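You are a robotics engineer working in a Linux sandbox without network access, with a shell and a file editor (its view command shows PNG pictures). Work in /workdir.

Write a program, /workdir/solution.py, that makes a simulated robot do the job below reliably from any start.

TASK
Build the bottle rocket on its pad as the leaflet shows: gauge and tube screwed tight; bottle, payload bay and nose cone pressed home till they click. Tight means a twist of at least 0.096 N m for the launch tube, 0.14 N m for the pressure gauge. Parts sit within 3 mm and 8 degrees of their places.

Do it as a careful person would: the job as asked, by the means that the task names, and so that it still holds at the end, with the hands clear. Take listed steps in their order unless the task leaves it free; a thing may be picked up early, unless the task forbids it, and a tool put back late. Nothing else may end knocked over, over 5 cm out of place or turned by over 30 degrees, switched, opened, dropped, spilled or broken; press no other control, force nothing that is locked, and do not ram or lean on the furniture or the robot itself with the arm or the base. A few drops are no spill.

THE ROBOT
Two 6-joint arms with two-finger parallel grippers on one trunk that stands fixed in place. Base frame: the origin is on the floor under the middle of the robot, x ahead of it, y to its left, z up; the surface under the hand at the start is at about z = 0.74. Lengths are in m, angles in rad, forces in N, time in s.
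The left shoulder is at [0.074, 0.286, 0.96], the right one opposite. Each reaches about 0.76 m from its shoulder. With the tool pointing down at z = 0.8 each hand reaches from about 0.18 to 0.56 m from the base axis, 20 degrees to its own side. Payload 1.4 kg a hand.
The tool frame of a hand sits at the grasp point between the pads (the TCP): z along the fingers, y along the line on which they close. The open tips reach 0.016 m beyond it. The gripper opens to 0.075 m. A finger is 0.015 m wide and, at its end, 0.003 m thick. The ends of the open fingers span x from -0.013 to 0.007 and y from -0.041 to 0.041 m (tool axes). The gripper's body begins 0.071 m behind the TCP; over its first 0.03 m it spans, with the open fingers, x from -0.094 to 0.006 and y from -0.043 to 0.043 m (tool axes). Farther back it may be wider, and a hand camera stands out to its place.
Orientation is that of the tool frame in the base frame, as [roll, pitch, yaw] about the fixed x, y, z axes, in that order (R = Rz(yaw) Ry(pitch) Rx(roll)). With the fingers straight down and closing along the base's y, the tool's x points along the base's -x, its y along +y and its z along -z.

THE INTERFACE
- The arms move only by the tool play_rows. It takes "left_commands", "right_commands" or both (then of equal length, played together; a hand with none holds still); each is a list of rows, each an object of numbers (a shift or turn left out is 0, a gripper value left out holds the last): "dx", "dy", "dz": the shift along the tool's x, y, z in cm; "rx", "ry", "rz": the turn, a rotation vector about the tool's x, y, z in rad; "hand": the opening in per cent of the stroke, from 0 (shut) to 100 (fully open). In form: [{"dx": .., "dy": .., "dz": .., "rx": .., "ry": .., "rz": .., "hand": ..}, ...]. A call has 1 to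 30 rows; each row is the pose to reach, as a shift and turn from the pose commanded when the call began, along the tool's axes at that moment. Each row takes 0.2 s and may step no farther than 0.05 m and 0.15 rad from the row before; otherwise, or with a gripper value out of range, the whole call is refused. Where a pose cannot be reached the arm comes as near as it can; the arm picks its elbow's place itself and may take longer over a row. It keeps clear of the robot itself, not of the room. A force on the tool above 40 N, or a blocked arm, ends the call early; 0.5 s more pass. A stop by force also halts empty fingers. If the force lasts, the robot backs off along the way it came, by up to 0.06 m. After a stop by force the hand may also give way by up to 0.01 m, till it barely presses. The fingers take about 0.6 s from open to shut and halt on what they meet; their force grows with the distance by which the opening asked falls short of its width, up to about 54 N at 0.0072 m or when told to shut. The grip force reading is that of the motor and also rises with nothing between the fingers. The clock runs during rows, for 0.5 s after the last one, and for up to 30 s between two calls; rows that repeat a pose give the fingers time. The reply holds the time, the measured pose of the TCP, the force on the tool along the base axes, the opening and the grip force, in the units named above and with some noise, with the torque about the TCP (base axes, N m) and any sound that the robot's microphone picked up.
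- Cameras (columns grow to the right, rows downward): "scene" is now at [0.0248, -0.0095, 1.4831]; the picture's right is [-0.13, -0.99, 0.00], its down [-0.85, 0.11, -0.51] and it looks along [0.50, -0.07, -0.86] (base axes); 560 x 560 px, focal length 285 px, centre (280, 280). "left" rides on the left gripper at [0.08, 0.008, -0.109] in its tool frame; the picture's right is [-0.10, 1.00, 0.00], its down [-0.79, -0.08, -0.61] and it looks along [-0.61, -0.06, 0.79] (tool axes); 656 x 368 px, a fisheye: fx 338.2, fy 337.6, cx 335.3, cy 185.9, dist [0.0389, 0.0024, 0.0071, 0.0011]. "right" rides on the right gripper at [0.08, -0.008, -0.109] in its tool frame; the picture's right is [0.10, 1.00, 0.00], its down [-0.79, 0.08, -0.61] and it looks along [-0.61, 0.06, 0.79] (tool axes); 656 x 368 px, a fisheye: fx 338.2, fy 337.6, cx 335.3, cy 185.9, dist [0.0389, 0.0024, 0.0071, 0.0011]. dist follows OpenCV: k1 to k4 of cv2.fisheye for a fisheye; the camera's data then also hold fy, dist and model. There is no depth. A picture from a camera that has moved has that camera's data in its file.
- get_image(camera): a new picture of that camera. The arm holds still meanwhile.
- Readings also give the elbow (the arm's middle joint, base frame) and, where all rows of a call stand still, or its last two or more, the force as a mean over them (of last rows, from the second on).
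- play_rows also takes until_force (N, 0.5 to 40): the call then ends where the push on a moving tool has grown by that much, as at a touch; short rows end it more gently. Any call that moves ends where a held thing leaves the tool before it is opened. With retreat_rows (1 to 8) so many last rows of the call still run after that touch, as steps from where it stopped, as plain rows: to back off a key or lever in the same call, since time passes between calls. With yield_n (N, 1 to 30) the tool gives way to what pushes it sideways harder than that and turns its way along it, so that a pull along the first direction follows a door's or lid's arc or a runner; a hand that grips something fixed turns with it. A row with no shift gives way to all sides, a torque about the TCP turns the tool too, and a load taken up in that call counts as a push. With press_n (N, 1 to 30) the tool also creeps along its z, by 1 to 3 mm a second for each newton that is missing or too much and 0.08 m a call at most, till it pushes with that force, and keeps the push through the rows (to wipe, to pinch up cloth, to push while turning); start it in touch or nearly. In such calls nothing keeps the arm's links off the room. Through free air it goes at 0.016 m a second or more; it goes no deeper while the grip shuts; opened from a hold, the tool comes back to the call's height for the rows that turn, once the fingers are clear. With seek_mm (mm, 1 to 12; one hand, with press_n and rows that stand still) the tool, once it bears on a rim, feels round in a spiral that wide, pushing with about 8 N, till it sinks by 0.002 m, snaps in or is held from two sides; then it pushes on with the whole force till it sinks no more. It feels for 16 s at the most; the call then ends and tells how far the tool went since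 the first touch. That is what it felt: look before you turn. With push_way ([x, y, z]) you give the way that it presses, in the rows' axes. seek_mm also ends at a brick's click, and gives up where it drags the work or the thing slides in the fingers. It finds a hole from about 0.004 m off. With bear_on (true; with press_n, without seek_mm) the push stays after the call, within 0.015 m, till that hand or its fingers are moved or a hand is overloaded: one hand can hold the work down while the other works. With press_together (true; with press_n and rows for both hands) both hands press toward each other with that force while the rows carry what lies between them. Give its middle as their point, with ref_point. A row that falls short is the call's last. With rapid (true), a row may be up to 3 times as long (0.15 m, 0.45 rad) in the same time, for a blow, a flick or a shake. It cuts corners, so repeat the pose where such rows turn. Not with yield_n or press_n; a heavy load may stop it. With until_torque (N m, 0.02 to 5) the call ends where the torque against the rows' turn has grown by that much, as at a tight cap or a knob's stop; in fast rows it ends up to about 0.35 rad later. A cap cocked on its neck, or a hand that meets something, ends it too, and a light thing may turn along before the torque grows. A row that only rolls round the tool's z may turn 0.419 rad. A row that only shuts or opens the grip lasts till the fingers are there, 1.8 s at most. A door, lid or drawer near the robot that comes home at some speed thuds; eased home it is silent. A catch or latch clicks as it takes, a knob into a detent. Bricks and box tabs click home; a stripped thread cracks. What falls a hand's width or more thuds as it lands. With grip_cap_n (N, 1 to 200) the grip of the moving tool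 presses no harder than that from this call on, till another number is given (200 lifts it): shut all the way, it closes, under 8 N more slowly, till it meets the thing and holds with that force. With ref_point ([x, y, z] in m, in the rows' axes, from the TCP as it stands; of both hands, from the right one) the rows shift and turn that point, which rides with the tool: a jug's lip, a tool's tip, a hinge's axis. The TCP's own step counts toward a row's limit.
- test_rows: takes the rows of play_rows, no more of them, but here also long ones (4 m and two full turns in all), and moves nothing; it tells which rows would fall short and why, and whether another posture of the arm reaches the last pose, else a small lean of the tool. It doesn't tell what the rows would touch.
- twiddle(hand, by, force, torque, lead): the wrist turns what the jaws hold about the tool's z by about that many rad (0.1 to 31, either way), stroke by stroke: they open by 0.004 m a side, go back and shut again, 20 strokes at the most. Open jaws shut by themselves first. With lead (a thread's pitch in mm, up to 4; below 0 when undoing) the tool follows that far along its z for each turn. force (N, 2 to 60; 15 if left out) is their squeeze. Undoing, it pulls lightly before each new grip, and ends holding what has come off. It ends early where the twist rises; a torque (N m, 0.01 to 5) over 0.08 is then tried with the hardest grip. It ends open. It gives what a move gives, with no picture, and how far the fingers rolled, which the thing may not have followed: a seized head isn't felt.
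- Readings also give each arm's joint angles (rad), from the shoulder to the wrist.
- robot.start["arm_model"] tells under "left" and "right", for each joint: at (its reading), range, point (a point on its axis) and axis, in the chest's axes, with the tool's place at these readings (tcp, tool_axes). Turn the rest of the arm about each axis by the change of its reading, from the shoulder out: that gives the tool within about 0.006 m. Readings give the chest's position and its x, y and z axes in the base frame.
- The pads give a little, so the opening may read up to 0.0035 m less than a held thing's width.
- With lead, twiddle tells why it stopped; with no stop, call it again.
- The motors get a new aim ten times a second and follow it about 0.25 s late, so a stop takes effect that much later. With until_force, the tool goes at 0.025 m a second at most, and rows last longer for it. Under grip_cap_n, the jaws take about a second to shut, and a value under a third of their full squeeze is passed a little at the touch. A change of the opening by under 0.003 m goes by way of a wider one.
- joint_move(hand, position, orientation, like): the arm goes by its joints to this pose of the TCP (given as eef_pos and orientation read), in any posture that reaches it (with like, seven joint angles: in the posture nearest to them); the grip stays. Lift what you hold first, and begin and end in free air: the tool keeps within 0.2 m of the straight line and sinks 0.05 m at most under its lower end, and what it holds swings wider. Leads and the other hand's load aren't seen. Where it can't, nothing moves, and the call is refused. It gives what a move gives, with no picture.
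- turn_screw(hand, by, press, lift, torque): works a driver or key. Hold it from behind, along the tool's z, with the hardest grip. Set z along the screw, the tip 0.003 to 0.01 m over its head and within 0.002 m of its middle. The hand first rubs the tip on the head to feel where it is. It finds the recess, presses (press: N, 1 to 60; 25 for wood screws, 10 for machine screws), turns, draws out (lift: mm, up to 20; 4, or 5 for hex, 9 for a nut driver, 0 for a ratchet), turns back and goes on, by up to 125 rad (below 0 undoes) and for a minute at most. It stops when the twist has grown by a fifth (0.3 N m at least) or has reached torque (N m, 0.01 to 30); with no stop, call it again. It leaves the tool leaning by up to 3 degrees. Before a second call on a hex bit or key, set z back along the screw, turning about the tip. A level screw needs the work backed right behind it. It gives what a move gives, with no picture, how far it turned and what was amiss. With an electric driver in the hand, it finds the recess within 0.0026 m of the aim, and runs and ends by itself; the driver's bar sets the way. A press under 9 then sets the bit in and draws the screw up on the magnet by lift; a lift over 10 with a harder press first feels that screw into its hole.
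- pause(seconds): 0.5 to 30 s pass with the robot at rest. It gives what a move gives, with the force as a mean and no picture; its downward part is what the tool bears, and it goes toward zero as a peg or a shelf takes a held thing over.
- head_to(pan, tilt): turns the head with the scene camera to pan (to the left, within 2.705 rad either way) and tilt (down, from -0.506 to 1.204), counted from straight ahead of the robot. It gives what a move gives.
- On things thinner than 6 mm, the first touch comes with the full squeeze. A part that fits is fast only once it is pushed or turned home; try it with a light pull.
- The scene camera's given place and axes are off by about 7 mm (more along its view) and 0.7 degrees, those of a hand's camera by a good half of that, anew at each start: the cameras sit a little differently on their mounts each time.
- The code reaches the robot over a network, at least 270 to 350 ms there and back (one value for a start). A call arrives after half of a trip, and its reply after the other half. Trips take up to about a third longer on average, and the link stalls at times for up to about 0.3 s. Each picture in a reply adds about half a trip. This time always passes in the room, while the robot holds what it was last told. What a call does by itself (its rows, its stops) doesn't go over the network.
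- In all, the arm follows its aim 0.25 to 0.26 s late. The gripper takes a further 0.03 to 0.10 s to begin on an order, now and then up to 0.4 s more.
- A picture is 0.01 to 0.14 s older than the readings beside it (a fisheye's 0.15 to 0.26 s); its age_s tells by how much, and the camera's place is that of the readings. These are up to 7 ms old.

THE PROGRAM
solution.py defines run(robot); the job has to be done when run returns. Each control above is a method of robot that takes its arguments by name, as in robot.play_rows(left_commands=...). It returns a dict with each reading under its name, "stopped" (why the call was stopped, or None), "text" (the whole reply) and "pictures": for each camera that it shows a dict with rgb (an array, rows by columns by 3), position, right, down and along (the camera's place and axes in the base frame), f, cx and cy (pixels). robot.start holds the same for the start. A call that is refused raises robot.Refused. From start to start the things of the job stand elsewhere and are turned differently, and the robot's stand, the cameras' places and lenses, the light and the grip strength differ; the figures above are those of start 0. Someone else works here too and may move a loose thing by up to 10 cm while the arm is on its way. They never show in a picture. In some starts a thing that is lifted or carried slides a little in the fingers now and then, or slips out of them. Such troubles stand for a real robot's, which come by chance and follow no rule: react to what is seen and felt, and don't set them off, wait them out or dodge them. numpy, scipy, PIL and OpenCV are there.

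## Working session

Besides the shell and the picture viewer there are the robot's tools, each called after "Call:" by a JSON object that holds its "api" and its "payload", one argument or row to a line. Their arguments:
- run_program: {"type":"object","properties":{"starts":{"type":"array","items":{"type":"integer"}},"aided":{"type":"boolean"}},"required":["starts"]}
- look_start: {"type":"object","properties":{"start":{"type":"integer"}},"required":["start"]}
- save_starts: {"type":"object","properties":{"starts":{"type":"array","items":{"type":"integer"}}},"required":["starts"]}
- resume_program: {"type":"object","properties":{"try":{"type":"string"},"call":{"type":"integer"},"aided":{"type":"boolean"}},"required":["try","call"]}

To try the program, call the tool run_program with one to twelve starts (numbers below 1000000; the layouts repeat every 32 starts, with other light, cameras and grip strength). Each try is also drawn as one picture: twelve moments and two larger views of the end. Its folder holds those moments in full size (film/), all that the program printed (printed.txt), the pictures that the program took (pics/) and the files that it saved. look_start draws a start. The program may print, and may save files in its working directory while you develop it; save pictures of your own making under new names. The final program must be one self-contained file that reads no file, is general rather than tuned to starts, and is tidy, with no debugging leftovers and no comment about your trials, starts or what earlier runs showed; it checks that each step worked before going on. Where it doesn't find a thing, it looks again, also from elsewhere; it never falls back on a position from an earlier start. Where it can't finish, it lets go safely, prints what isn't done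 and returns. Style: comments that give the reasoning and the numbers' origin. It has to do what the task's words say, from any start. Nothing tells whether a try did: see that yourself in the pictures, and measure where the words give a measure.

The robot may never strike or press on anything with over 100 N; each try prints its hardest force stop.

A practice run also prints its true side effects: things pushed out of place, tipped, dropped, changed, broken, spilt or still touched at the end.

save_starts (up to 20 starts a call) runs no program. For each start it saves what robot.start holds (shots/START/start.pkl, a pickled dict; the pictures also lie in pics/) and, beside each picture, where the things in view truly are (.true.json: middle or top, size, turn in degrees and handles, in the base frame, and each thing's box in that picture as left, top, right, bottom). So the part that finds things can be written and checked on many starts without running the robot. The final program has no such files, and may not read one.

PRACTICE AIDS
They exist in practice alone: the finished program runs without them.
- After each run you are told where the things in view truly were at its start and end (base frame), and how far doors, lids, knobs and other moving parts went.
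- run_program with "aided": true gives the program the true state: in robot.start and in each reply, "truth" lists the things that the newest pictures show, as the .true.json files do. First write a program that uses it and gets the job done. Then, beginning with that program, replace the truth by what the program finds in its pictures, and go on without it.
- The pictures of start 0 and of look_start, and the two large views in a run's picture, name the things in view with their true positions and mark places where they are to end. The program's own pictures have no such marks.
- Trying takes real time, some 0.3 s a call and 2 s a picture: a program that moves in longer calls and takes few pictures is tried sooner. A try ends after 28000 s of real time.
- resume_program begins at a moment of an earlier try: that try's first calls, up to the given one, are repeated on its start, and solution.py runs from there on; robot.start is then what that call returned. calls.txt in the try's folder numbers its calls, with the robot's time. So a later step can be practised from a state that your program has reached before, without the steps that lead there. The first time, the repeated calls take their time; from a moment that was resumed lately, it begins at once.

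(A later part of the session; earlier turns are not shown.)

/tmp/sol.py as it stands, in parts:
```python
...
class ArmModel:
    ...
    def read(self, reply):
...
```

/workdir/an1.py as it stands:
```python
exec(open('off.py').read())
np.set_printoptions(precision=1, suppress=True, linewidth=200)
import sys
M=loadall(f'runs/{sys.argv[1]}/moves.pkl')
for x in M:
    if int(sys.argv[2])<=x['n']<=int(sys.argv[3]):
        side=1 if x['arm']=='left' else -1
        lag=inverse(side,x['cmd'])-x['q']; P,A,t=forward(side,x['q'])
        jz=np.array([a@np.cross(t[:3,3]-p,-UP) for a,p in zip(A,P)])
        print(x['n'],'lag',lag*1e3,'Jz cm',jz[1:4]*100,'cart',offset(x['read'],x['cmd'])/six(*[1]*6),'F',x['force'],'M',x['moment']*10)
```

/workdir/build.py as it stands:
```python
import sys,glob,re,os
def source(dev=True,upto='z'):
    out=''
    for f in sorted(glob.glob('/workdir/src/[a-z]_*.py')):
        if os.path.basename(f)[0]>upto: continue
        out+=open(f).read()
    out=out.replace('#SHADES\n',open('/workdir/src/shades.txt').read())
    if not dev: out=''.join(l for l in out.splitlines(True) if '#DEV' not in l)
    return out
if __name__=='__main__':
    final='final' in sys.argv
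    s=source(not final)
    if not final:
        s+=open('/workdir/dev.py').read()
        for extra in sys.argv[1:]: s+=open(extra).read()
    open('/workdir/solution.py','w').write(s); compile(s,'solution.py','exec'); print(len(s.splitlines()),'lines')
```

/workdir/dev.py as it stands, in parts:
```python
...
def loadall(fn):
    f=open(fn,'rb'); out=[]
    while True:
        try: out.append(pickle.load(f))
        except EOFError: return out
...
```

Call:
{"api": "run_program", "payload": {
  "starts": [4,0,2,7],
  "aided": true
}}

```text
start 4: the program ran to its end; ended at 809 s after 414 calls; force stops 1, the hardest at 40 N; side effects: none; picture: runs/028_start4/film.png
truly, at the start (base frame, m): launch pad middle [0.406, 0.054, 0.761], turned -93.0 degrees; neck seal middle [0.559, -0.006, 0.744], turned 157.0 degrees; release collar middle [0.281, -0.129, 0.763], turned 116.0 degrees; fin can middle [0.268, 0.211, 0.771], turned -78.0 degrees; rocket fin middle [0.381, -0.229, 0.778], turned -58.0 degrees; rocket fin middle [0.417, -0.207, 0.778], turned -58.0 degrees; rocket fin middle [0.453, -0.185, 0.778], turned -58.0 degrees; rocket fin middle [0.488, -0.163, 0.778], turned -58.0 degrees; ballast weight middle [0.247, -0.224, 0.749], turned -4.0 degrees; rolled parachute middle [0.366, -0.31, 0.757], turned -109.0 degrees; launch tube middle [0.546, 0.273, 0.793], turned -130.0 degrees; rocket bottle middle [0.406, 0.398, 0.809], turned 91.0 degrees; payload bay middle [0.578, -0.201, 0.756], turned -76.0 degrees; nose cone middle [0.355, -0.403, 0.786], turned 166.0 degrees; pressure gauge middle [0.319, 0.326, 0.754], turned 107.0 degrees; fin holder middle [0.433, -0.194, 0.747], turned -58.0 degrees
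truly, at the end (base frame, m): launch pad middle [0.407, 0.054, 0.761], turned -94.0 degrees; neck seal middle [0.413, 0.036, 0.766], turned 20.0 degrees; release collar middle [0.281, -0.129, 0.763], turned 116.0 degrees; fin can middle [0.268, 0.211, 0.771], turned -78.0 degrees; rocket fin middle [0.381, -0.229, 0.778], turned -58.0 degrees; rocket fin middle [0.417, -0.207, 0.778], turned -58.0 degrees; rocket fin middle [0.453, -0.185, 0.778], turned -58.0 degrees; rocket fin middle [0.488, -0.163, 0.778], turned -58.0 degrees; ballast weight middle [0.247, -0.224, 0.749], turned -4.0 degrees; rolled parachute middle [0.366, -0.31, 0.757], turned -109.0 degrees; launch tube middle [0.409, 0.092, 0.814], turned -123.0 degrees; rocket bottle middle [0.406, 0.398, 0.809], turned 91.0 degrees; payload bay middle [0.578, -0.201, 0.756], turned -76.0 degrees; nose cone middle [0.355, -0.403, 0.786], turned 166.0 degrees; pressure gauge middle [0.367, -0.016, 0.776], turned 110.0 degrees; fin holder middle [0.433, -0.194, 0.747], turned -58.0 degrees
2.  -0.3] t0/0
   [263] stopped in row 1 (right hand): the force on the tool passed its limit at 40 N (the readings are from after the stop); the commanded pose is now the measured one
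[263] TROUBLE the right arm was stopped: stopped in row 1 (right hand): the force on the tool passed its limit at 40 N (the readings are from after the stop); the commanded pose is now the measured one
[263] === seal
[263] leg 3.1 right tilt 40 goal
[265] look r | seal 0.89 e[-4.7  2.  -0.3] t0/0
[274] look r | seal 0.89 e[-4.7  2.  -0.3] t0/0
[280] gap 31.4
[282] look r | seal 0.76 e[-3.8  0.8  0.3] t1/2
[282] leg 2.7 right tilt 38 goal
[284] look r | seal -0.34 e[-14.2  63.6 109.3] t0/128 | tube 0.67 e[-6.6  0.9 -0.3] t0/0
[284] TROUBLE the seal does not show between the fingers
[285] === seal
[315] leg 3.3 left tilt 40 goal
[318] look l | seal 0.19 e[-280.7  618.   -22.3] t0/180
[318] TROUBLE the seal has moved
[318] === seal
[318] leg 3.3 left tilt 20 goal
[320] look l | seal 0.16 e[-280.3  618.1  -22.3] t0/180
[325] look l | seal 0.18 e[-280.3  618.1  -22.3] t0/180
[327] gap 30.2
[329] look l | seal 0.16 e[-281.1  613.8    7.8] t1/180
[329] leg 2.9 left tilt 20 goal
[331] look l | seal -0.68 e[ -6.8  61.6 117.1] t1/180 | tube 0.41 e[-6.5  0.8 -0.2] t0/0
[331] TROUBLE the seal does not show between the fingers
[332] === seal
[362] leg 3.3 left tilt 20 goal
[365] look l | seal 0.18 e[-246.1  608.9  -22.3] t0/180
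[373] look l | seal 0.19 e[-246.   608.9  -22.3] t0/180
[379] gap 30.0
[381] look l | seal 0.16 e[-234.5  601.    -5.1] t2/180
[381] leg 2.9 left tilt 20 goal
[383] look l | seal -0.69 e[ -7.   62.6 116.4] t0/180 | tube 0.44 e[-6.3  0.7 -0.1] t0/0
[383] TROUBLE the seal does not show between the fingers
[384] === seal
[414] TROUBLE no way to bring the seal to its place
[414] === seal
[414] TROUBLE no way to bring the seal to its place
[414] === seal
[414] TROUBLE no way to bring the seal to its place
Traceback (most recent call last):
  File "solution.py", line 2373, in run
    try: (STOP or Job.work)(job)
         ~~~~~~~~~~~~~~~~~~^^^^^
  File "solution.py", line 2097, in work
    self.persist(self.add, *step)
    ~~~~~~~~~~~~^^^^^^^^^^^^^^^^^
  File "solution.py", line 2112, in persist
    raise last
  File "solution.py", line 2106, in persist
    return task(*arguments)
  File "solution.py", line 2152, in add
    raise Trouble(f'no way to bring the {kind} to its place')
<run_path>.Trouble: no way to bring the seal to its place
[414] clock 808 cpu 52 vision 19

start 0: the program ran to its end; ended at 110 s after 56 calls; force stops 0; side effects: none; picture: runs/028_start0/film.png
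truly, at the start (base frame, m): launch pad middle [0.429, -0.077, 0.761], turned -82.0 degrees; neck seal middle [0.291, -0.08, 0.744], turned -3.0 degrees; release collar middle [0.281, 0.035, 0.763], turned -34.0 degrees; fin can middle [0.348, 0.272, 0.771], turned 133.0 degrees; rocket fin middle [0.381, -0.322, 0.778], turned -68.0 degrees; rocket fin middle [0.42, -0.307, 0.778], turned -68.0 degrees; rocket fin middle [0.459, -0.291, 0.778], turned -68.0 degrees; rocket fin middle [0.498, -0.276, 0.778], turned -68.0 degrees; ballast weight middle [0.294, -0.253, 0.749], turned -143.0 degrees; rolled parachute middle [0.301, -0.423, 0.757], turned 114.0 degrees; launch tube middle [0.534, 0.166, 0.793], turned -56.0 degrees; rocket bottle middle [0.66, -0.091, 0.809], turned -107.0 degrees; payload bay middle [0.585, -0.182, 0.756], turned 7.0 degrees; nose cone middle [0.641, -0.321, 0.786], turned 91.0 degrees; pressure gauge middle [0.64, 0.147, 0.754], turned 8.0 degrees; fin holder middle [0.439, -0.297, 0.747], turned -68.0 degrees
truly, at the end (base frame, m): launch pad middle [0.429, -0.077, 0.761], turned -82.0 degrees; neck seal middle [0.291, -0.08, 0.744], turned -3.0 degrees; release collar middle [0.281, 0.035, 0.763], turned -34.0 degrees; fin can middle [0.348, 0.272, 0.771], turned 133.0 degrees; rocket fin middle [0.381, -0.322, 0.778], turned -68.0 degrees; rocket fin middle [0.42, -0.307, 0.778], turned -68.0 degrees; rocket fin middle [0.459, -0.291, 0.778], turned -68.0 degrees; rocket fin middle [0.498, -0.276, 0.778], turned -68.0 degrees; ballast weight middle [0.294, -0.253, 0.749], turned -143.0 degrees; rolled parachute middle [0.301, -0.423, 0.757], turned 114.0 degrees; launch tube middle [0.534, 0.166, 0.793], turned -56.0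 degrees; rocket bottle middle [0.66, -0.091, 0.809], turned -107.0 degrees; payload bay middle [0.585, -0.182, 0.756], turned 7.0 degrees; nose cone middle [0.641, -0.321, 0.786], turned 91.0 degrees; pressure gauge middle [0.524, -0.057, 0.754], turned -103.0 degrees; fin holder middle [0.439, -0.297, 0.747], turned -68.0 degrees
[29] mark
[29] === gauge
[29] leg 3.8 left tilt 40 goal
[32] look l | gauge 0.81 e[-1.7  6.3  0. ] t0/0
[39] look l | gauge 0.81 e[-2.   6.3  0. ] t0/0
[45] gap 38.9
[47] look l | gauge 0.80 e[-0.7  7.4 -0.5] t1/1
[47] leg 3.3 left tilt 41 goal
   [48] stopped in row 11 (left hand): the held thing left the tool; the commanded pose is now the measured one
[48] TROUBLE the left arm was stopped: stopped in row 11 (left hand): the held thing left the tool; the commanded pose is now the measured one
[49] === gauge
[56] TROUBLE no way to bring the gauge to its place
[56] === gauge
[56] TROUBLE no way to bring the gauge to its place
[56] === gauge
[56] TROUBLE no way to bring the gauge to its place
[56] === gauge
[56] TROUBLE no way to bring the gauge to its place
[56] === gauge
[56] TROUBLE no way to bring the gauge to its place
[56] === gauge
[56] TROUBLE no way to bring the gauge to its place
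[56] === gauge
[56] TROUBLE no way to bring the gauge to its place
Traceback (most recent call last):
  File "solution.py", line 2373, in run
    try: (STOP or Job.work)(job)
         ~~~~~~~~~~~~~~~~~~^^^^^
  File "solution.py", line 2097, in work
    self.persist(self.add, *step)
    ~~~~~~~~~~~~^^^^^^^^^^^^^^^^^
  File "solution.py", line 2112, in persist
    raise last
  File "solution.py", line 2106, in persist
    return task(*arguments)
  File "solution.py", line 2152, in add
    raise Trouble(f'no way to bring the {kind} to its place')
<run_path>.Trouble: no way to bring the gauge to its place
[56] clock 110 cpu 32 vision 3

start 2: the program ran to its end; ended at 3908 s after 3030 calls; force stops 0; side effects: br bottle is still touched; picture: runs/028_start2/film.png
truly, at the start (base frame, m): launch pad middle [0.405, 0.109, 0.761], turned -86.0 degrees; neck seal middle [0.453, 0.283, 0.744], turned -124.0 degrees; release collar middle [0.585, 0.324, 0.763], turned 147.0 degrees; fin can middle [0.264, 0.22, 0.771], turned -78.0 degrees; rocket fin middle [0.282, -0.104, 0.778], turned -88.0 degrees; rocket fin middle [0.324, -0.102, 0.778], turned -88.0 degrees; rocket fin middle [0.366, -0.101, 0.778], turned -88.0 degrees; rocket fin middle [0.408, -0.099, 0.778], turned -88.0 degrees; ballast weight middle [0.493, -0.09, 0.749], turned 115.0 degrees; rolled parachute middle [0.512, -0.229, 0.757], turned -77.0 degrees; launch tube middle [0.418, 0.372, 0.793], turned -95.0 degrees; rocket bottle middle [0.325, 0.468, 0.809], turned -31.0 degrees; payload bay middle [0.269, 0.057, 0.756], turned -164.0 degrees; nose cone middle [0.579, 0.016, 0.786], turned -24.0 degrees; pressure gauge middle [0.546, 0.117, 0.754], turned 59.0 degrees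; fin holder middle [0.345, -0.099, 0.747], turned -88.0 degrees
truly, at the end (base frame, m): launch pad middle [0.404, 0.109, 0.761], turned -86.0 degrees; neck seal middle [0.402, 0.146, 0.786], turned -91.0 degrees; release collar middle [0.401, 0.146, 0.785], turned 121.0 degrees; fin can middle [0.399, 0.149, 0.913], turned 56.0 degrees; rocket fin middle [0.447, 0.117, 0.924], turned -34.0 degrees; rocket fin middle [0.367, 0.101, 0.924], turned -124.0 degrees; rocket fin middle [0.431, 0.197, 0.925], turned 56.0 degrees; rocket fin middle [0.35, 0.181, 0.925], turned 146.0 degrees; ballast weight middle [0.493, -0.09, 0.749], turned 115.0 degrees; rolled parachute middle [0.512, -0.229, 0.757], turned -77.0 degrees; launch tube middle [0.402, 0.146, 0.814], turned -96.0 degrees; rocket bottle middle [0.399, 0.149, 0.941], turned -110.0 degrees; payload bay middle [0.269, 0.057, 0.756], turned -164.0 degrees; nose cone middle [0.579, 0.016, 0.786], turned -24.0 degrees; pressure gauge middle [0.374, 0.034, 0.776], turned 83.0 degrees; fin holder middle [0.341, -0.099, 0.747], turned -88.0 degrees
 0.8 1.1] t0/0 | tube -0.87 e[0.  0.8 0.1] t0/0
[2988] aligned bottle in 7 aside [0.4 1.9 0. ] miss [0.  0.6] turn [-0.  -0.3  0.2] h 76.5
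[2989]   to 64.0 h 71.6 off [ 1.8 -0.  -0.  -0.4 -0.4  0.1] F [1.3 0.  2.4] 
[2992] look l | bottle 0.76 e[0.4 0.4 1. ] t0/1 | tube nan e[0.  0.8 0.1] t0/0
[2993] look r | bottle 0.52 e[0.5 0.1 1.1] t0/1 | tube -0.88 e[0.  0.8 0.1] t0/0
[2996] look l | bottle 0.73 e[ 0.3 -1.1  1.4] t0/1 | tube nan e[0.  0.8 0.1] t0/0
[2997] look r | bottle 0.63 e[ 0.2 -0.9  1.4] t0/1 | tube -0.87 e[0.  0.8 0.1] t0/0
[3001] aligned bottle in 5 aside [-1.9  0.4  0. ] miss [0.3 0.1] turn [-0.1 -0.1  0.1] h 76.6
[3002]   to 64.0 h 70.1 off [ 0.9 -0.4 -0.  -0.3 -0.4  0.2] F [-0.3  0.3  3.4] 
[3005] look l | bottle 0.72 e[-0.3 -0.9  1.2] t0/1 | tube nan e[0.  0.8 0.1] t0/0
[3006] look r | bottle 0.56 e[-0.3 -1.   1.3] t0/1 | tube -0.88 e[0.  0.8 0.1] t0/0
[3009] look l | bottle 0.72 e[-0.6 -0.9  0.3] t0/1 | tube nan e[0.  0.8 0.1] t0/0
[3010] look r | bottle 0.53 e[-0.4 -1.1  0.5] t0/1 | tube -0.85 e[0.  0.8 0.1] t0/0
[3014] aligned bottle in 5 aside [ 1.5 -2.4  0. ] miss [-0.1  0.1] turn [ 0.  -0.1  0.4] h 76.5
[3015]   to 64.0 h 71.3 off [ 0.8 -0.6  0.  -0.1 -0.1 -0.2] F [0.7 1.  1. ] 
[3018] look l | bottle 0.75 e[-0.4 -0.6  0.6] t0/1 | tube nan e[0.  0.8 0.1] t0/0
[3019] look r | bottle 0.50 e[-0.1 -1.   0.8] t0/1 | tube -0.89 e[0.  0.8 0.1] t0/0
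[3022] look l | bottle 0.77 e[0.2 1.  1.4] t1/1 | tube nan e[0.  0.8 0.1] t0/0
[3023] look r | bottle 0.63 e[0.5 0.6 1.5] t1/1 | tube -0.84 e[0.  0.8 0.1] t0/0
[3024] aligned bottle in 2 aside [-1.5  2.4  0. ] miss [0.1 0.2] turn [ 0.  -0.5  0.1] h 78.0
[3025]   to 64.0 h 71.0 off [ 1.3 -0.5 -0.  -0.4 -0.4 -0.2] F [-0.2 -0.2  0.9] 
[3027] TROUBLE the bottle does not go in
[3029] look l | bottle 0.76 e[0.1 0.9 1.2] t1/1
[3030] look r | bottle 0.59 e[0.5 0.2 1.3] t1/1
Traceback (most recent call last):
  File "solution.py", line 2373, in run
    try: (STOP or Job.work)(job)
         ~~~~~~~~~~~~~~~~~~^^^^^
  File "solution.py", line 2097, in work
    self.persist(self.add, *step)
    ~~~~~~~~~~~~^^^^^^^^^^^^^^^^^
  File "solution.py", line 2112, in persist
    raise last
  File "solution.py", line 2106, in persist
    return task(*arguments)
  File "solution.py", line 2162, in add
    self.lower(seat)
    ~~~~~~~~~~^^^^^^
  File "solution.py", line 1980, in lower
    raise Trouble(f'the {thing.kind} does not go in')
<run_path>.Trouble: the bottle does not go in
[3030] clock 3907 cpu 140 vision 101

start 7: the program ran to its end; ended at 524 s after 335 calls; force stops 1, the hardest at 40 N; side effects: br tube is still touched; picture: runs/028_start7/film.png
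truly, at the start (base frame, m): launch pad middle [0.45, 0.037, 0.761], turned -90.0 degrees; neck seal middle [0.693, 0.126, 0.744], turned -123.0 degrees; release collar middle [0.449, 0.248, 0.763], turned 94.0 degrees; fin can middle [0.318, 0.314, 0.771], turned -30.0 degrees; rocket fin middle [0.35, -0.186, 0.778], turned -73.0 degrees; rocket fin middle [0.39, -0.174, 0.778], turned -73.0 degrees; rocket fin middle [0.43, -0.161, 0.778], turned -73.0 degrees; rocket fin middle [0.47, -0.149, 0.778], turned -73.0 degrees; ballast weight middle [0.316, -0.054, 0.749], turned 156.0 degrees; rolled parachute middle [0.585, 0.068, 0.757], turned 61.0 degrees; launch tube middle [0.595, 0.202, 0.793], turned -89.0 degrees; rocket bottle middle [0.556, 0.476, 0.809], turned 88.0 degrees; payload bay middle [0.488, -0.287, 0.756], turned 72.0 degrees; nose cone middle [0.331, -0.349, 0.786], turned -164.0 degrees; pressure gauge middle [0.324, 0.18, 0.754], turned 63.0 degrees; fin holder middle [0.409, -0.165, 0.747], turned -73.0 degrees
truly, at the end (base frame, m): launch pad middle [0.45, 0.038, 0.761], turned -90.0 degrees; neck seal middle [0.693, 0.126, 0.744], turned -123.0 degrees; release collar middle [0.449, 0.248, 0.763], turned 94.0 degrees; fin can middle [0.318, 0.314, 0.771], turned -30.0 degrees; rocket fin middle [0.35, -0.186, 0.778], turned -73.0 degrees; rocket fin middle [0.39, -0.174, 0.778], turned -73.0 degrees; rocket fin middle [0.43, -0.161, 0.778], turned -73.0 degrees; rocket fin middle [0.47, -0.149, 0.778], turned -73.0 degrees; ballast weight middle [0.316, -0.054, 0.749], turned 156.0 degrees; rolled parachute middle [0.585, 0.068, 0.757], turned 61.0 degrees; launch tube middle [0.378, 0.107, 0.848], turned -80.0 degrees; rocket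 bottle middle [0.556, 0.476, 0.809], turned 88.0 degrees; payload bay middle [0.488, -0.287, 0.756], turned 72.0 degrees; nose cone middle [0.331, -0.349, 0.786], turned -164.0 degrees; pressure gauge middle [0.415, -0.035, 0.776], turned 125.0 degrees; fin holder middle [0.409, -0.165, 0.747], turned -73.0 degrees
 off [14.6 -1.9 -1.7 -0.7 -4.  -1.1] F [-0.1  0.1  4.2] 
[304] look l | socket 0.11 | tube nan e[68.5  8.4 68.8] t3/70
[305] look r | socket 0.16 | tube 0.46 e[80.5  9.6 80.3] t8/70
[308] look l | socket 0.13 | tube nan e[74.8  7.9 72.5] t2/70
[309] look r | socket 0.12 | tube 0.46 e[72.9  7.  94. ] t2/70
   [311] stopped in row 1 (left hand): the force on the tool passed its limit at 40 N (the readings are from after the stop); the commanded pose is now the measured one
[311] TROUBLE the left arm was stopped: stopped in row 1 (left hand): the force on the tool passed its limit at 40 N (the readings are from after the stop); the commanded pose is now the measured one
[313] look l | tube nan e[73.5  7.7 91.5] t2/74
[314] look r | tube 0.53 e[73.   7.7 92. ] t2/74
[314] === tube
[314] TROUBLE no way to bring the tube to its place
[316] look l | tube nan e[74.1  8.2 91.5] t3/74
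[317] look r | tube 0.62 e[73.8  8.5 90.8] t2/74
[317] === tube
[317] TROUBLE no way to bring the tube to its place
[319] look l | tube nan e[75.6  7.1 89.3] t4/76
[320] look r | tube 0.69 e[72.   7.2 74.6] t5/76
[320] === tube
[320] TROUBLE no way to bring the tube to its place
[322] look l | tube nan e[73.9  8.7 72.8] t6/77
[323] look r | tube 0.68 e[73.5  8.8 72.7] t7/77
[323] === tube
[323] TROUBLE no way to bring the tube to its place
[325] look l | tube nan e[75.   7.8 70.3] t8/78
[326] look r | tube 0.67 e[74.7  7.8 70.1] t8/78
[326] === tube
[326] TROUBLE no way to bring the tube to its place
[328] look l | tube nan e[75.4  8.1 68.4] t10/79
[329] look r | tube 0.57 e[75.3  8.1 68.5] t10/79
[329] === tube
[329] TROUBLE no way to bring the tube to its place
[331] look l | tube nan e[76.9  8.1 67.3] t11/80
[332] look r | tube 0.57 e[76.6  8.1 67.3] t11/80
[332] === tube
[332] TROUBLE no way to bring the tube to its place
[334] look l | tube nan e[78.1  7.4 65.4] t12/81
[335] look r | tube nan e[78.   7.4 65.4] t12/81
Traceback (most recent call last):
  File "solution.py", line 2373, in run
    try: (STOP or Job.work)(job)
         ~~~~~~~~~~~~~~~~~~^^^^^
  File "solution.py", line 2097, in work
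    self.persist(self.add, *step)
    ~~~~~~~~~~~~^^^^^^^^^^^^^^^^^
  File "solution.py", line 2112, in persist
    raise last
  File "solution.py", line 2106, in persist
    return task(*arguments)
  File "solution.py", line 2152, in add
    raise Trouble(f'no way to bring the {kind} to its place')
<run_path>.Trouble: no way to bring the tube to its place
[335] clock 523 cpu 40 vision 16
```

```bash
cd /workdir && grep -n "===\|TROUBLE\|confirm\|turn can\|askew\|aligned" runs/028_start2/printed.txt | cut -d: -f2- | cut -c1-130 | head -70
```

```text
[29] === gauge
[56] aligned gauge in 5 aside [0. 0. 0.] miss [-0.1 -0.3] turn [ 0.1  0.1 -0.1] h 15.3
[58] === screw gauge
[136] confirm gauge [-0.5 -0.3  0. ] lean 0.4
[136] === tube
[160] aligned tube in 2 aside [0. 0. 0.] miss [-0.1 -0.1] turn [-0.2  0.1  0. ] h 21.8
[163] === screw tube
[223] confirm tube [ 0.  0. -1.] lean 0.5
[223] === seal
[254] aligned seal in 6 aside [0. 0. 0.] miss [-0.   0.3] turn [-0.1 -0.   0.1] h 81.9
[268] confirm seal [-0.3 -0.2 -0.3] lean 0.4
[268] === collar
[300] aligned collar in 7 aside [0. 0. 0.] miss [0.8 0.1] turn [ 0.1 -0.4  0.1] h 30.4
[310] confirm collar [ 0.7  0.5 -0.1] lean 0.6
[310] === can
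[336] aligned can in 2 aside [0. 0. 0.] miss [-0.4 -0.1] turn [-0.1 -0.1  0.1] h 10.9
[344] confirm can [0.5 0.1 0.2] lean 0.4
[344] === fin
[375] aligned fin in 7 aside [0. 0. 0.] miss [-0.  -0.7] turn [-0.2  0.1  0.1] h 50.2
[390] confirm fin [ 1.2 -0.9  1. ] lean 1.3
[390] === fin
[420] aligned fin in 7 aside [0. 0. 0.] miss [-0.6 -1.1] turn [-0.3  0.2 -0.1] h 44.0
[431] confirm fin [-0.6 -1.2  0.4] lean 0.7
[431] === fin
[466] aligned fin in 7 aside [0. 0. 0.] miss [-0.4  0.1] turn [-0.1  0.5  0.1] h 45.0
[476] aligned fin in 2 aside [0. 0. 0.] miss [-0.  -0.2] turn [-0.2 -0.2 -0. ] h 47.1
[487] confirm fin [ 0.7 -0.5  0.9] lean 0.8
[487] === fin
[487] turn can 88
[507] confirm can [-0.1  0.6  0.3] lean 0.2
[532] aligned fin in 3 aside [0. 0. 0.] miss [0.1 0.2] turn [ 0.2  0.1 -0. ] h 44.5
[543] confirm fin [-0.5 -1.   0.4] lean 0.8
[543] askew -0.7
[543] === bottle
[570] aligned bottle in 5 aside [0. 0. 0.] miss [ 0.1 -0.2] turn [-0.  -0.1  0.3] h 72.8
[607] aligned bottle in 7 aside [0. 0. 0.] miss [-0.8  0.6] turn [-0.   0.   0.1] h 70.2
[642] aligned bottle in 6 aside [ 1.2 -0.7  0. ] miss [ 0.3 -0.1] turn [ 0.  -0.2 -0. ] h 70.1
[678] aligned bottle in 7 aside [-1.2  0.7  0. ] miss [ 1.2 -0.6] turn [ 0.1 -0.1  0. ] h 70.2
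[709] aligned bottle in 2 aside [0.7 1.2 0. ] miss [ 0.1 -0.2] turn [-0.3 -0.2 -0.2] h 74.1
[742] aligned bottle in 4 aside [-0.7 -1.2  0. ] miss [-0.1  0.2] turn [ 0.1 -0.  -0.2] h 70.2
[776] aligned bottle in 5 aside [1.9 0.5 0. ] miss [ 0.3 -0.1] turn [-0.1  0.   0.1] h 70.4
[812] aligned bottle in 7 aside [ 0.5 -1.9  0. ] miss [0.1 0.3] turn [ 0.1  0.2 -0.1] h 70.7
[848] aligned bottle in 7 aside [-0.5  1.9  0. ] miss [-0.3 -0.1] turn [-0.1  0.1  0.1] h 70.9
[883] aligned bottle in 6 aside [-1.9 -0.5  0. ] miss [0.3 0.2] turn [ 0.2  0.1 -0.1] h 71.0
[893] aligned bottle in 2 aside [ 2.4 -1.5  0. ] miss [-0.2  0. ] turn [ 0.  -0.4  0. ] h 71.2
[928] aligned bottle in 6 aside [-2.4  1.5  0. ] miss [-0.1 -0.1] turn [-0.1  0.2  0. ] h 71.1
[931] TROUBLE the bottle does not go in
[934] === bottle
[954] aligned bottle in 6 aside [0. 0. 0.] miss [ 0.3 -0.2] turn [-0.1  0.   0.1] h 72.9
[990] aligned bottle in 7 aside [0. 0. 0.] miss [ 0.7 -0.3] turn [ 0. -0. -0.] h 72.1
[1026] aligned bottle in 7 aside [ 1.2 -0.7  0. ] miss [0.1 0.4] turn [ 0.1 -0.1 -0. ] h 73.7
[1058] aligned bottle in 3 aside [-1.2  0.7  0. ] miss [ 0.3 -0.1] turn [-0.1  0.  -0. ] h 74.5
[1094] aligned bottle in 7 aside [0.7 1.2 0. ] miss [ 0.3 -1. ] turn [-0.1 -0.2  0.1] h 72.7
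[1109] aligned bottle in 7 aside [-0.7 -1.2  0. ] miss [0.1 0.3] turn [ 0.1 -0.1  0.2] h 72.8
[1120] aligned bottle in 3 aside [1.9 0.5 0. ] miss [-0.  -0.1] turn [0.  0.  0.1] h 75.8
[1152] aligned bottle in 3 aside [ 0.5 -1.9  0. ] miss [-0.1  0.3] turn [-0.1 -0.   0.2] h 74.5
[1166] aligned bottle in 6 aside [-0.5  1.9  0. ] miss [-0.3  0.2] turn [-0.1  0.2  0.1] h 72.3
[1198] aligned bottle in 3 aside [-1.9 -0.5  0. ] miss [0.1 0.2] turn [ 0.   0.  -0.2] h 73.7
[1230] aligned bottle in 3 aside [ 2.4 -1.4  0. ] miss [ 0.1 -0. ] turn [ 0.1 -0.1 -0.2] h 75.2
[1240] aligned bottle in 2 aside [-2.4  1.4  0. ] miss [-0.2 -0.3] turn [ 0.  -0.1  0.2] h 73.8
[1265] TROUBLE the bottle does not go in
[1268] === bottle
[1285] aligned bottle in 3 aside [0. 0. 0.] miss [-0.2 -0.2] turn [ 0.1  0.1 -0.1] h 72.9
[1319] aligned bottle in 5 aside [0. 0. 0.] miss [-0.2 -0. ] turn [-0.1  0.2 -0.1] h 73.8
[1351] aligned bottle in 3 aside [ 0.9 -1.   0. ] miss [-0.   0.4] turn [-0.2  0.1 -0. ] h 73.8
[1383] aligned bottle in 3 aside [-0.9  1.   0. ] miss [ 0.3 -0.2] turn [-0.2 -0.2  0. ] h 72.7
[1414] aligned bottle in 2 aside [1.  0.9 0. ] miss [ 0.1 -0.2] turn [ 0.   0.  -0.2] h 74.9
[1448] aligned bottle in 5 aside [-1.  -0.9  0. ] miss [-0.1  0.2] turn [-0.1  0.1  0.2] h 72.0
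[1484] aligned bottle in 7 aside [ 2.  -0.1  0. ] miss [-1.3  0.5] turn [0.1 0.1 0. ] h 71.9
[1499] aligned bottle in 7 aside [-0.1 -2.   0. ] miss [-0.2  1.7] turn [0.1 0.2 0.1] h 71.8
```

```bash
cd /workdir && ls -l --time-style=full-iso runs/028_*/printed.txt runs/028_*/film.png | cut -c30-; sed -n '/^\[570\]/,/^\[607\]/p' runs/028_start2/printed.txt | cut -c1-150; sed -n '/^\[254\]/,/^\[268\] ===/p' runs/028_start2/printed.txt | cut -c1-150
```

```text
977 1970-01-01 00:00:00.000000000 +0000 runs/028_start0/film.png
542 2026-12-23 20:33:39.633271146 +0000 runs/028_start0/printed.txt
867 1970-01-01 00:00:00.000000000 +0000 runs/028_start2/film.png
312 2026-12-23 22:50:02.077616268 +0000 runs/028_start2/printed.txt
096 1970-01-01 00:00:00.000000000 +0000 runs/028_start4/film.png
196 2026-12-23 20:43:51.957296973 +0000 runs/028_start4/printed.txt
851 1970-01-01 00:00:00.000000000 +0000 runs/028_start7/film.png
644 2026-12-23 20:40:56.689289580 +0000 runs/028_start7/printed.txt
[570] aligned bottle in 5 aside [0. 0. 0.] miss [ 0.1 -0.2] turn [-0.  -0.1  0.3] h 72.8
[571]   to 64.0 h 64.1 off [-0.2  0.5  0.   0.   0.1  0. ] F [-1.2  0.8 -0.7] 
[572]   to 55.0 h 56.5 off [-0.3  1.  -0.  -0.  -0.1 -0. ] F [1.  0.1 1.3] 
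[573]   to 46.0 h 47.9 off [ 0.1  1.1 -0.  -0.  -0.1 -0. ] F [0.1 0.1 0.7] 
[574]   to 37.0 h 38.3 off [-0.2  1.5 -0.  -0.  -0.1  0. ] F [-2.8 -0.6 -0.4] 
[575]   to 28.0 h 29.6 off [-0.3  1.2 -0.  -0.1 -0.1  0.1] F [ 0.4 -0.8  0.4] 
[576]   to 19.0 h 20.6 off [ 0.   0.4 -0.   0.  -0.   0. ] F [-1.9  1.2  0.4] 
[577]   to 10.0 h 12.4 off [ 0.3  0.9  0.  -0.1  0.1 -0. ] F [-0.1 -1.1  0.4] 
[578]   to 1.0 h 3.3 off [ 0.1  0.8 -0.  -0.2 -0.1  0. ] F [-1.1  1.1  0.1] 
[579]   to -2.0 h 1.1 off [ 0.4  0.7 -0.  -0.1 -0.2  0. ] F [-0.9  0.   0.6] 
   [580] heard: snap
[580]   press h -0.4 off [ 0.5  0.9 -0.  -0.1 -0.1  0. ] F [0.  0.2 3.6] snap
[581]   press h -0.5 off [ 0.7  1.  -0.  -0.1 -0.1  0. ] F [-1.7 -0.2  5.6] snap
[584]   pull low 0.1 rise 9.6 F [-0.9  0.  -2.4] snap
[588]   pull low 0.2 rise 8.9 F [-0.4 -0.1 -1.9] snap
[592]   pull low -0.0 rise 9.2 F [-2.9  1.4 -3.7] snap
[596] look l | bottle 0.41 e[-0.2  0.7  0.1] t1/1 | tube nan e[0.9 0.6 0.1] t0/0
[597] look r | bottle 0.59 e[ 0.1  0.5 -0.1] t0/1 | tube -1.00 e[0.9 0.6 0.1] t0/0
[600] look l | bottle 0.37 e[-0.1  1.   0.4] t1/1 | tube nan e[0.9 0.6 0.1] t0/0
[601] look r | bottle 0.55 e[-0.   0.9  0.3] t1/1 | tube -1.02 e[0.9 0.6 0.1] t0/0
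[607] aligned bottle in 7 aside [0. 0. 0.] miss [-0.8  0.6] turn [-0.   0.   0.1] h 70.2
[254] aligned seal in 6 aside [0. 0. 0.] miss [-0.   0.3] turn [-0.1 -0.   0.1] h 81.9
[255]   to 72.0 h 72.4 off [ 0.1 -0.3 -0.   0.1 -0.1 -0.2] F [ 0.  -0.2  0.7] 
[256]   to 63.0 h 63.6 off [-0.  -1.1 -0.   0.1 -0.1 -0.2] F [ 2.7 -1.8  1.2] 
[257]   to 54.0 h 54.2 off [-0.4 -0.7  0.   0.1  0.  -0.2] F [-0.1 -0.1  1.5] 
[258]   to 45.0 h 45.2 off [ 0.2 -0.6  0.   0.   0.   0. ] F [ 0.4 -0.4  2.1] 
[259]   to 36.0 h 36.1 off [ 0.8  0.1 -0.   0.  -0.   0.1] F [ 0.6 -1.3  2.1] 
[260]   to 27.0 h 27.2 off [ 0.2  0.  -0.   0.  -0.  -0. ] F [-0.4  0.6  1.5] 
[261]   to 18.0 h 18.0 off [ 0.8  0.1 -0.   0.  -0.   0.1] F [-0.1 -1.4  1.8] 
[262]   to 9.0 h 9.1 off [-0.3 -0.7 -0.   0.  -0.  -0.1] F [-1.8  1.4  0.9] 
[263]   to 5.0 h 4.9 off [ 0.5 -0.  -0.   0.  -0.  -0. ] F [0.1 0.2 1.4] 
[267] look l | seal 0.63 e[ 0.9  0.7 -0.1] t0/0
[268] look r | seal 0.42 e[0.6 0.7 0. ] t0/0
[268] confirm seal [-0.3 -0.2 -0.3] lean 0.4
[268] mark
[268] === collar
```

```bash
cd /workdir && sed -n '/=== seal/,/^\[265\]/p' runs/028_start4/printed.txt | cut -c1-170 | head -30; echo; sed -n '/=== tube/,/^\[304\]/p' runs/028_start7/printed.txt | cut -c1-150 | awk 'NR<45 || NR%8==0' | head -60
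```

```text
[256] === seal
[256] leg 3.1 right tilt 40 goal
[259] look r | seal 0.92 e[-4.7  2.  -0.3] t0/0
   [263] stopped in row 1 (right hand): the force on the tool passed its limit at 40 N (the readings are from after the stop); the commanded pose is now the measured one
[263] TROUBLE the right arm was stopped: stopped in row 1 (right hand): the force on the tool passed its limit at 40 N (the readings are from after the stop); the command
[263] === seal
[263] leg 3.1 right tilt 40 goal
[265] look r | seal 0.89 e[-4.7  2.  -0.3] t0/0
[285] === seal
[315] leg 3.3 left tilt 40 goal
[318] look l | seal 0.19 e[-280.7  618.   -22.3] t0/180
[318] TROUBLE the seal has moved
[318] === seal
[318] leg 3.3 left tilt 20 goal
[320] look l | seal 0.16 e[-280.3  618.1  -22.3] t0/180
[325] look l | seal 0.18 e[-280.3  618.1  -22.3] t0/180
[327] gap 30.2
[329] look l | seal 0.16 e[-281.1  613.8    7.8] t1/180
[329] leg 2.9 left tilt 20 goal
[331] look l | seal -0.68 e[ -6.8  61.6 117.1] t1/180 | tube 0.41 e[-6.5  0.8 -0.2] t0/0
[331] TROUBLE the seal does not show between the fingers
[332] === seal
[362] leg 3.3 left tilt 20 goal
[365] look l | seal 0.18 e[-246.1  608.9  -22.3] t0/180
[373] look l | seal 0.19 e[-246.   608.9  -22.3] t0/180
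[379] gap 30.0
[381] look l | seal 0.16 e[-234.5  601.    -5.1] t2/180
[381] leg 2.9 left tilt 20 goal
[383] look l | seal -0.69 e[ -7.   62.6 116.4] t0/180 | tube 0.44 e[-6.3  0.7 -0.1] t0/0
[383] TROUBLE the seal does not show between the fingers

[158] === tube
[158] leg 3.3 left tilt 30 goal
[161] look l | tube 0.89 e[10.2  2.8  1. ] t0/0
[171] look l | tube 0.85 e[10.2  2.7  1. ] t0/0
[176] gap 18.2
[178] look l | tube 0.80 e[11.4  3.4 -0.1] t1/1
[178] leg 3.2 left tilt 30 goal
[180] look l | socket 0.61 | tube 0.68 e[10.9  2.5  0.3] t0/0
[182] helper worth 2.1 far 0.25
[184] look l | socket 0.56 | tube 0.70 e[10.4  3.   0.8] t0/0
[185] look r | socket 0.24 | tube 0.29 e[16.9  4.1 13.3] t4/0
[188] look l | socket 0.49 | tube 0.63 e[15.2  3.  13.3] t1/4
[189] look r | socket 0.27 | tube 0.10 e[15.1  3.  13.3] t0/4
[195] aligned tube in 7 aside [0. 0. 0.] miss [-0.9  0.6] turn [0.1 0.6 0. ] h 20.8
[196]   to 9.0 h 19.2 off [ 0.  -0.4 -0.1 -0.1 -0.8  0.1] F [ 1.6 -0.5  3.5] 
[199] look l | socket 0.46 | tube 0.58 e[15.9  3.2 12.7] t1/3
[200] look r | socket 0.28 | tube 0.29 e[29.7  5.5 23. ] t5/3
[203] look l | socket 0.38 | tube 0.58 e[26.7  4.7 24.3] t1/8
[204] look r | socket 0.27 | tube 0.45 e[27.2  5.8 24.3] t1/8
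[210] aligned tube in 7 aside [0. 0. 0.] miss [-0.4 -1.4] turn [-0.7  0.1  0. ] h 40.4
[211]   to 9.0 h 40.5 off [ 1.5  0.5 -0.3  0.6 -0.6 -0. ] F [-1.9  0.7 14.1] 
[214] look l | socket 0.36 | tube 0.58 e[28.2  5.6 24.3] t2/6
[215] look r | socket 0.19 | tube 0.44 e[32.3  6.5 34.5] t6/6
[218] look l | socket 0.33 | tube 0.48 e[32.6  7.4 37.6] t2/5
[219] look r | socket 0.20 | tube 0.58 e[32.3  7.4 38.2] t1/5
[225] aligned tube in 7 aside [ 2.1 -0.   0. ] miss [-8.7  6.3] turn [ 1.2  3.  -0.2] h 54.4
[226]   to 9.0 h 54.2 off [ 8.8 -5.5 -1.8 -0.9 -3.9  0.3] F [-3.   1.6 13.2] 
[229] look l | chute LOST -0.19 | socket 0.32 | tube 0.44 e[34.2  7.8 39.2] t3/2
[230] look r | socket 0.21 | tube 0.57 e[33.9  7.7 38.5] t3/2
[233] look l | socket 0.33 | tube 0.42 e[33.2  7.5 39. ] t4/3
[234] look r | socket 0.21 | tube 0.57 e[33.   7.5 39.3] t4/3
[240] aligned tube in 7 aside [-2.1  0.   0. ] miss [-12.4   3.6] turn [0.8 3.8 0. ] h 55.7
[241]   to 9.0 h 55.5 off [ 9.2 -3.9 -2.  -0.6 -4.2 -0.3] F [-4.1  3.   9. ] 
[244] look l | socket 0.34 | tube 0.45 e[34.5  7.  39.4] t2/1
[245] look r | socket 0.23 | tube 0.56 e[34.4  7.  39.7] t2/1
[248] look l | socket 0.33 | tube 0.44 e[35.2  7.1 39.4] t2/1
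[249] look r | socket 0.21 | tube 0.56 e[35.1  7.1 39.6] t2/1
[255] aligned tube in 7 aside [0.  2.1 0. ] miss [-2.8  0.7] turn [ 0.1  2.1 -0.3] h 55.0
[256]   to 9.0 h 54.9 off [ 3.6 -1.5 -1.3 -0.1 -2.8 -0.1] F [-2.1  0.5 10.8] 
[259] look l | socket 0.28 | tube 0.50 e[36.4  6.2 38.2] t1/2
[260] look r | socket 0.25 | tube 0.57 e[36.2  6.2 38.6] t2/2
[263] look l | socket 0.26 | tube 0.54 e[34.9  6.4 37.9] t2/2
[264] look r | socket 0.18 | tube 0.51 e[35.9  6.4 50.6] t2/2
[270] aligned tube in 7 aside [-0.  -2.1  0. ] miss [-0.9 -0. ] turn [-0.4  0.6  0.1] h 46.9
[278] look l | socket 0.27 | tube 0.63 e[32.4  8.9 83.6] t3/5
[300] aligned tube in 7 aside [ 2.1 -2.1  0. ] miss [-24.4   1.5] turn [ 1.2  7.6 -0.3] h 83.3
[317] TROUBLE no way to bring the tube to its place
[323] TROUBLE no way to bring the tube to its place
[329] TROUBLE no way to bring the tube to its place
  File "solution.py", line 2373, in run
  File "solution.py", line 2106, in persist
```

```bash
cd /workdir && export OMP_NUM_THREADS=1 OPENBLAS_NUM_THREADS=1; python3 an1.py 028_start4 257 274 | cut -c1-200; python3 - <<'EOF'
exec(open('/workdir/off.py').read())
for x in loadall('runs/028_start4/moves.pkl'):
    if x['n'] in (262,263): print(x['q'],x['tool'][:3,3])
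EOF
cat sh.py; python3 sh.py 028_start7 184,185,188,189 cols=2
```

```text
257 lag [ 1.6 -6.2 -3.2 10.6  2.7  0.7] Jz cm [25.9 26.4  1.3] cart [-1.  -1.9  2.3 -0.1 -0.1  0. ] F [1.  1.4 0.5] M [0.3 0.  0.8]
258 lag [  1.7   0.2   6.9 -12.5  10.6  -1.5] Jz cm [53.1 33.6 12.3] cart [ 0.6 -0.6 -0.9 -0.3 -0.5 -0.2] F [-2.9 -1.5  2.1] M [0.  0.5 0.2]
260 lag [  3.8  -0.6   7.2 -12.2  18.4   5.3] Jz cm [53.1 33.6 12.3] cart [ 0.5 -0.5 -0.6 -0.4 -0.6 -0.7] F [-0.1 -0.4  1. ] M [-0.2  0.4  0. ]
261 lag [ 4.9  1.9 -2.2 -0.8 15.2  3.6] Jz cm [53.1 33.5 12.5] cart [ 0.4  0.6 -0.2 -0.4 -0.3 -0.4] F [ 6.   3.5 -0.8] M [-0.3  0.8  0.5]
262 lag [  0.3   4.1 -14.4   6.2  14.2   2.3] Jz cm [54.6 33.3 12.4] cart [ 3.6 -0.3  1.8 -0.3 -0.5 -0.6] F [-3.8 -2.9  0.6] M [ 0.1 -0.3  0.3]
263 lag [  0.3  17.4 -31.2  17.8  14.2   2.1] Jz cm [55.6 33.7 12.6] cart [ 4.1  0.  -1.4 -0.6 -0.1 -0.6] F [ 1.2  0.5 -0.6] M [-0.1  0.  -0.5]
264 lag [ 3.7 -1.8 -3.   2.1  2.3  0.7] Jz cm [53.  33.5 12.3] cart [-0.1  1.9  1.7  0.  -0.2  0.1] F [-4.2 -2.8 -0.4] M [ 0.6 -0.3 -0.2]
266 lag [ 0.7 -2.9 -3.4 -2.7  0.9 -0.6] Jz cm [52.9 33.4 12.2] cart [ 1.8  1.3  3.   0.2 -0.5  0. ] F [-1.1 -1.4 -0.8] M [ 0.2 -0.1 -0.4]
267 lag [  0.8  -0.8   0.6 -11.8   2.2  -1.5] Jz cm [53.1 33.6 12.3] cart [ 2.1  1.2  1.7  0.2 -0.7  0. ] F [-0.2 -0.4  1.4] M [0.  0.1 0.1]
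268 lag [ 0.5  4.8 -4.9 -7.  -0.1 -1.7] Jz cm [54.9 33.7 12.4] cart [ 1.8  1.4 -0.1  0.2 -0.4  0.1] F [-3.5 -2.6  1.2] M [ 0.3  0.1 -0.1]
269 lag [ 0.6  7.6 -2.9 -4.4  1.1 -2.6] Jz cm [55.9 33.8 12.6] cart [ 0.3  0.2 -2.7 -0.1 -0.1  0.1] F [-4.2 -2.2  0.4] M [-0.1  0.2 -0.4]
270 lag [ 0.9  7.5  2.4 -5.1  1.5 -3.4] Jz cm [55.9 33.8 12.5] cart [-1.2 -0.6 -4.4 -0.3  0.1  0.1] F [-1.4 -0.8  1.2] M [0.6 0.2 0.2]
271 lag [-2.9  9.   4.8 -2.2  0.5 -5.7] Jz cm [55.9 33.8 12.6] cart [-1.6 -3.3 -6.4 -0.5  0.4  0.1] F [3.9 1.7 0.7] M [0.1 1.1 0.3]
272 lag [-2.  10.   5.   3.1  1.1 -6.1] Jz cm [55.9 33.8 12.6] cart [-3.  -3.6 -7.6 -0.8  0.8  0.1] F [-1.3  0.3  1.6] M [-0.5  0.1 -0.6]
273 lag [-0.7 11.   3.5 10.2  3.9 -7.6] Jz cm [55.8 33.8 12.6] cart [-4.1 -4.1 -8.6 -1.1  1.   0.1] F [-6.  -2.7  2.2] M [-0.1 -1.1 -0.6]
[0.54 0.94 1.46 0.02 1.57 0.03] [ 0.54 -0.01  0.76]
[0.54 0.98 1.41 0.03 1.57 0.02] [ 0.55 -0.01  0.76]
exec(open('/workdir/off.py').read())
a=sys.argv; o=dict(x.split('=') for x in a[3:])
show(a[1],[int(x) for x in a[2].split(',')],cols=int(o.get('cols',2)),zoom=float(o.get('zoom',1)),crop=eval(o.get('crop','None')))
```

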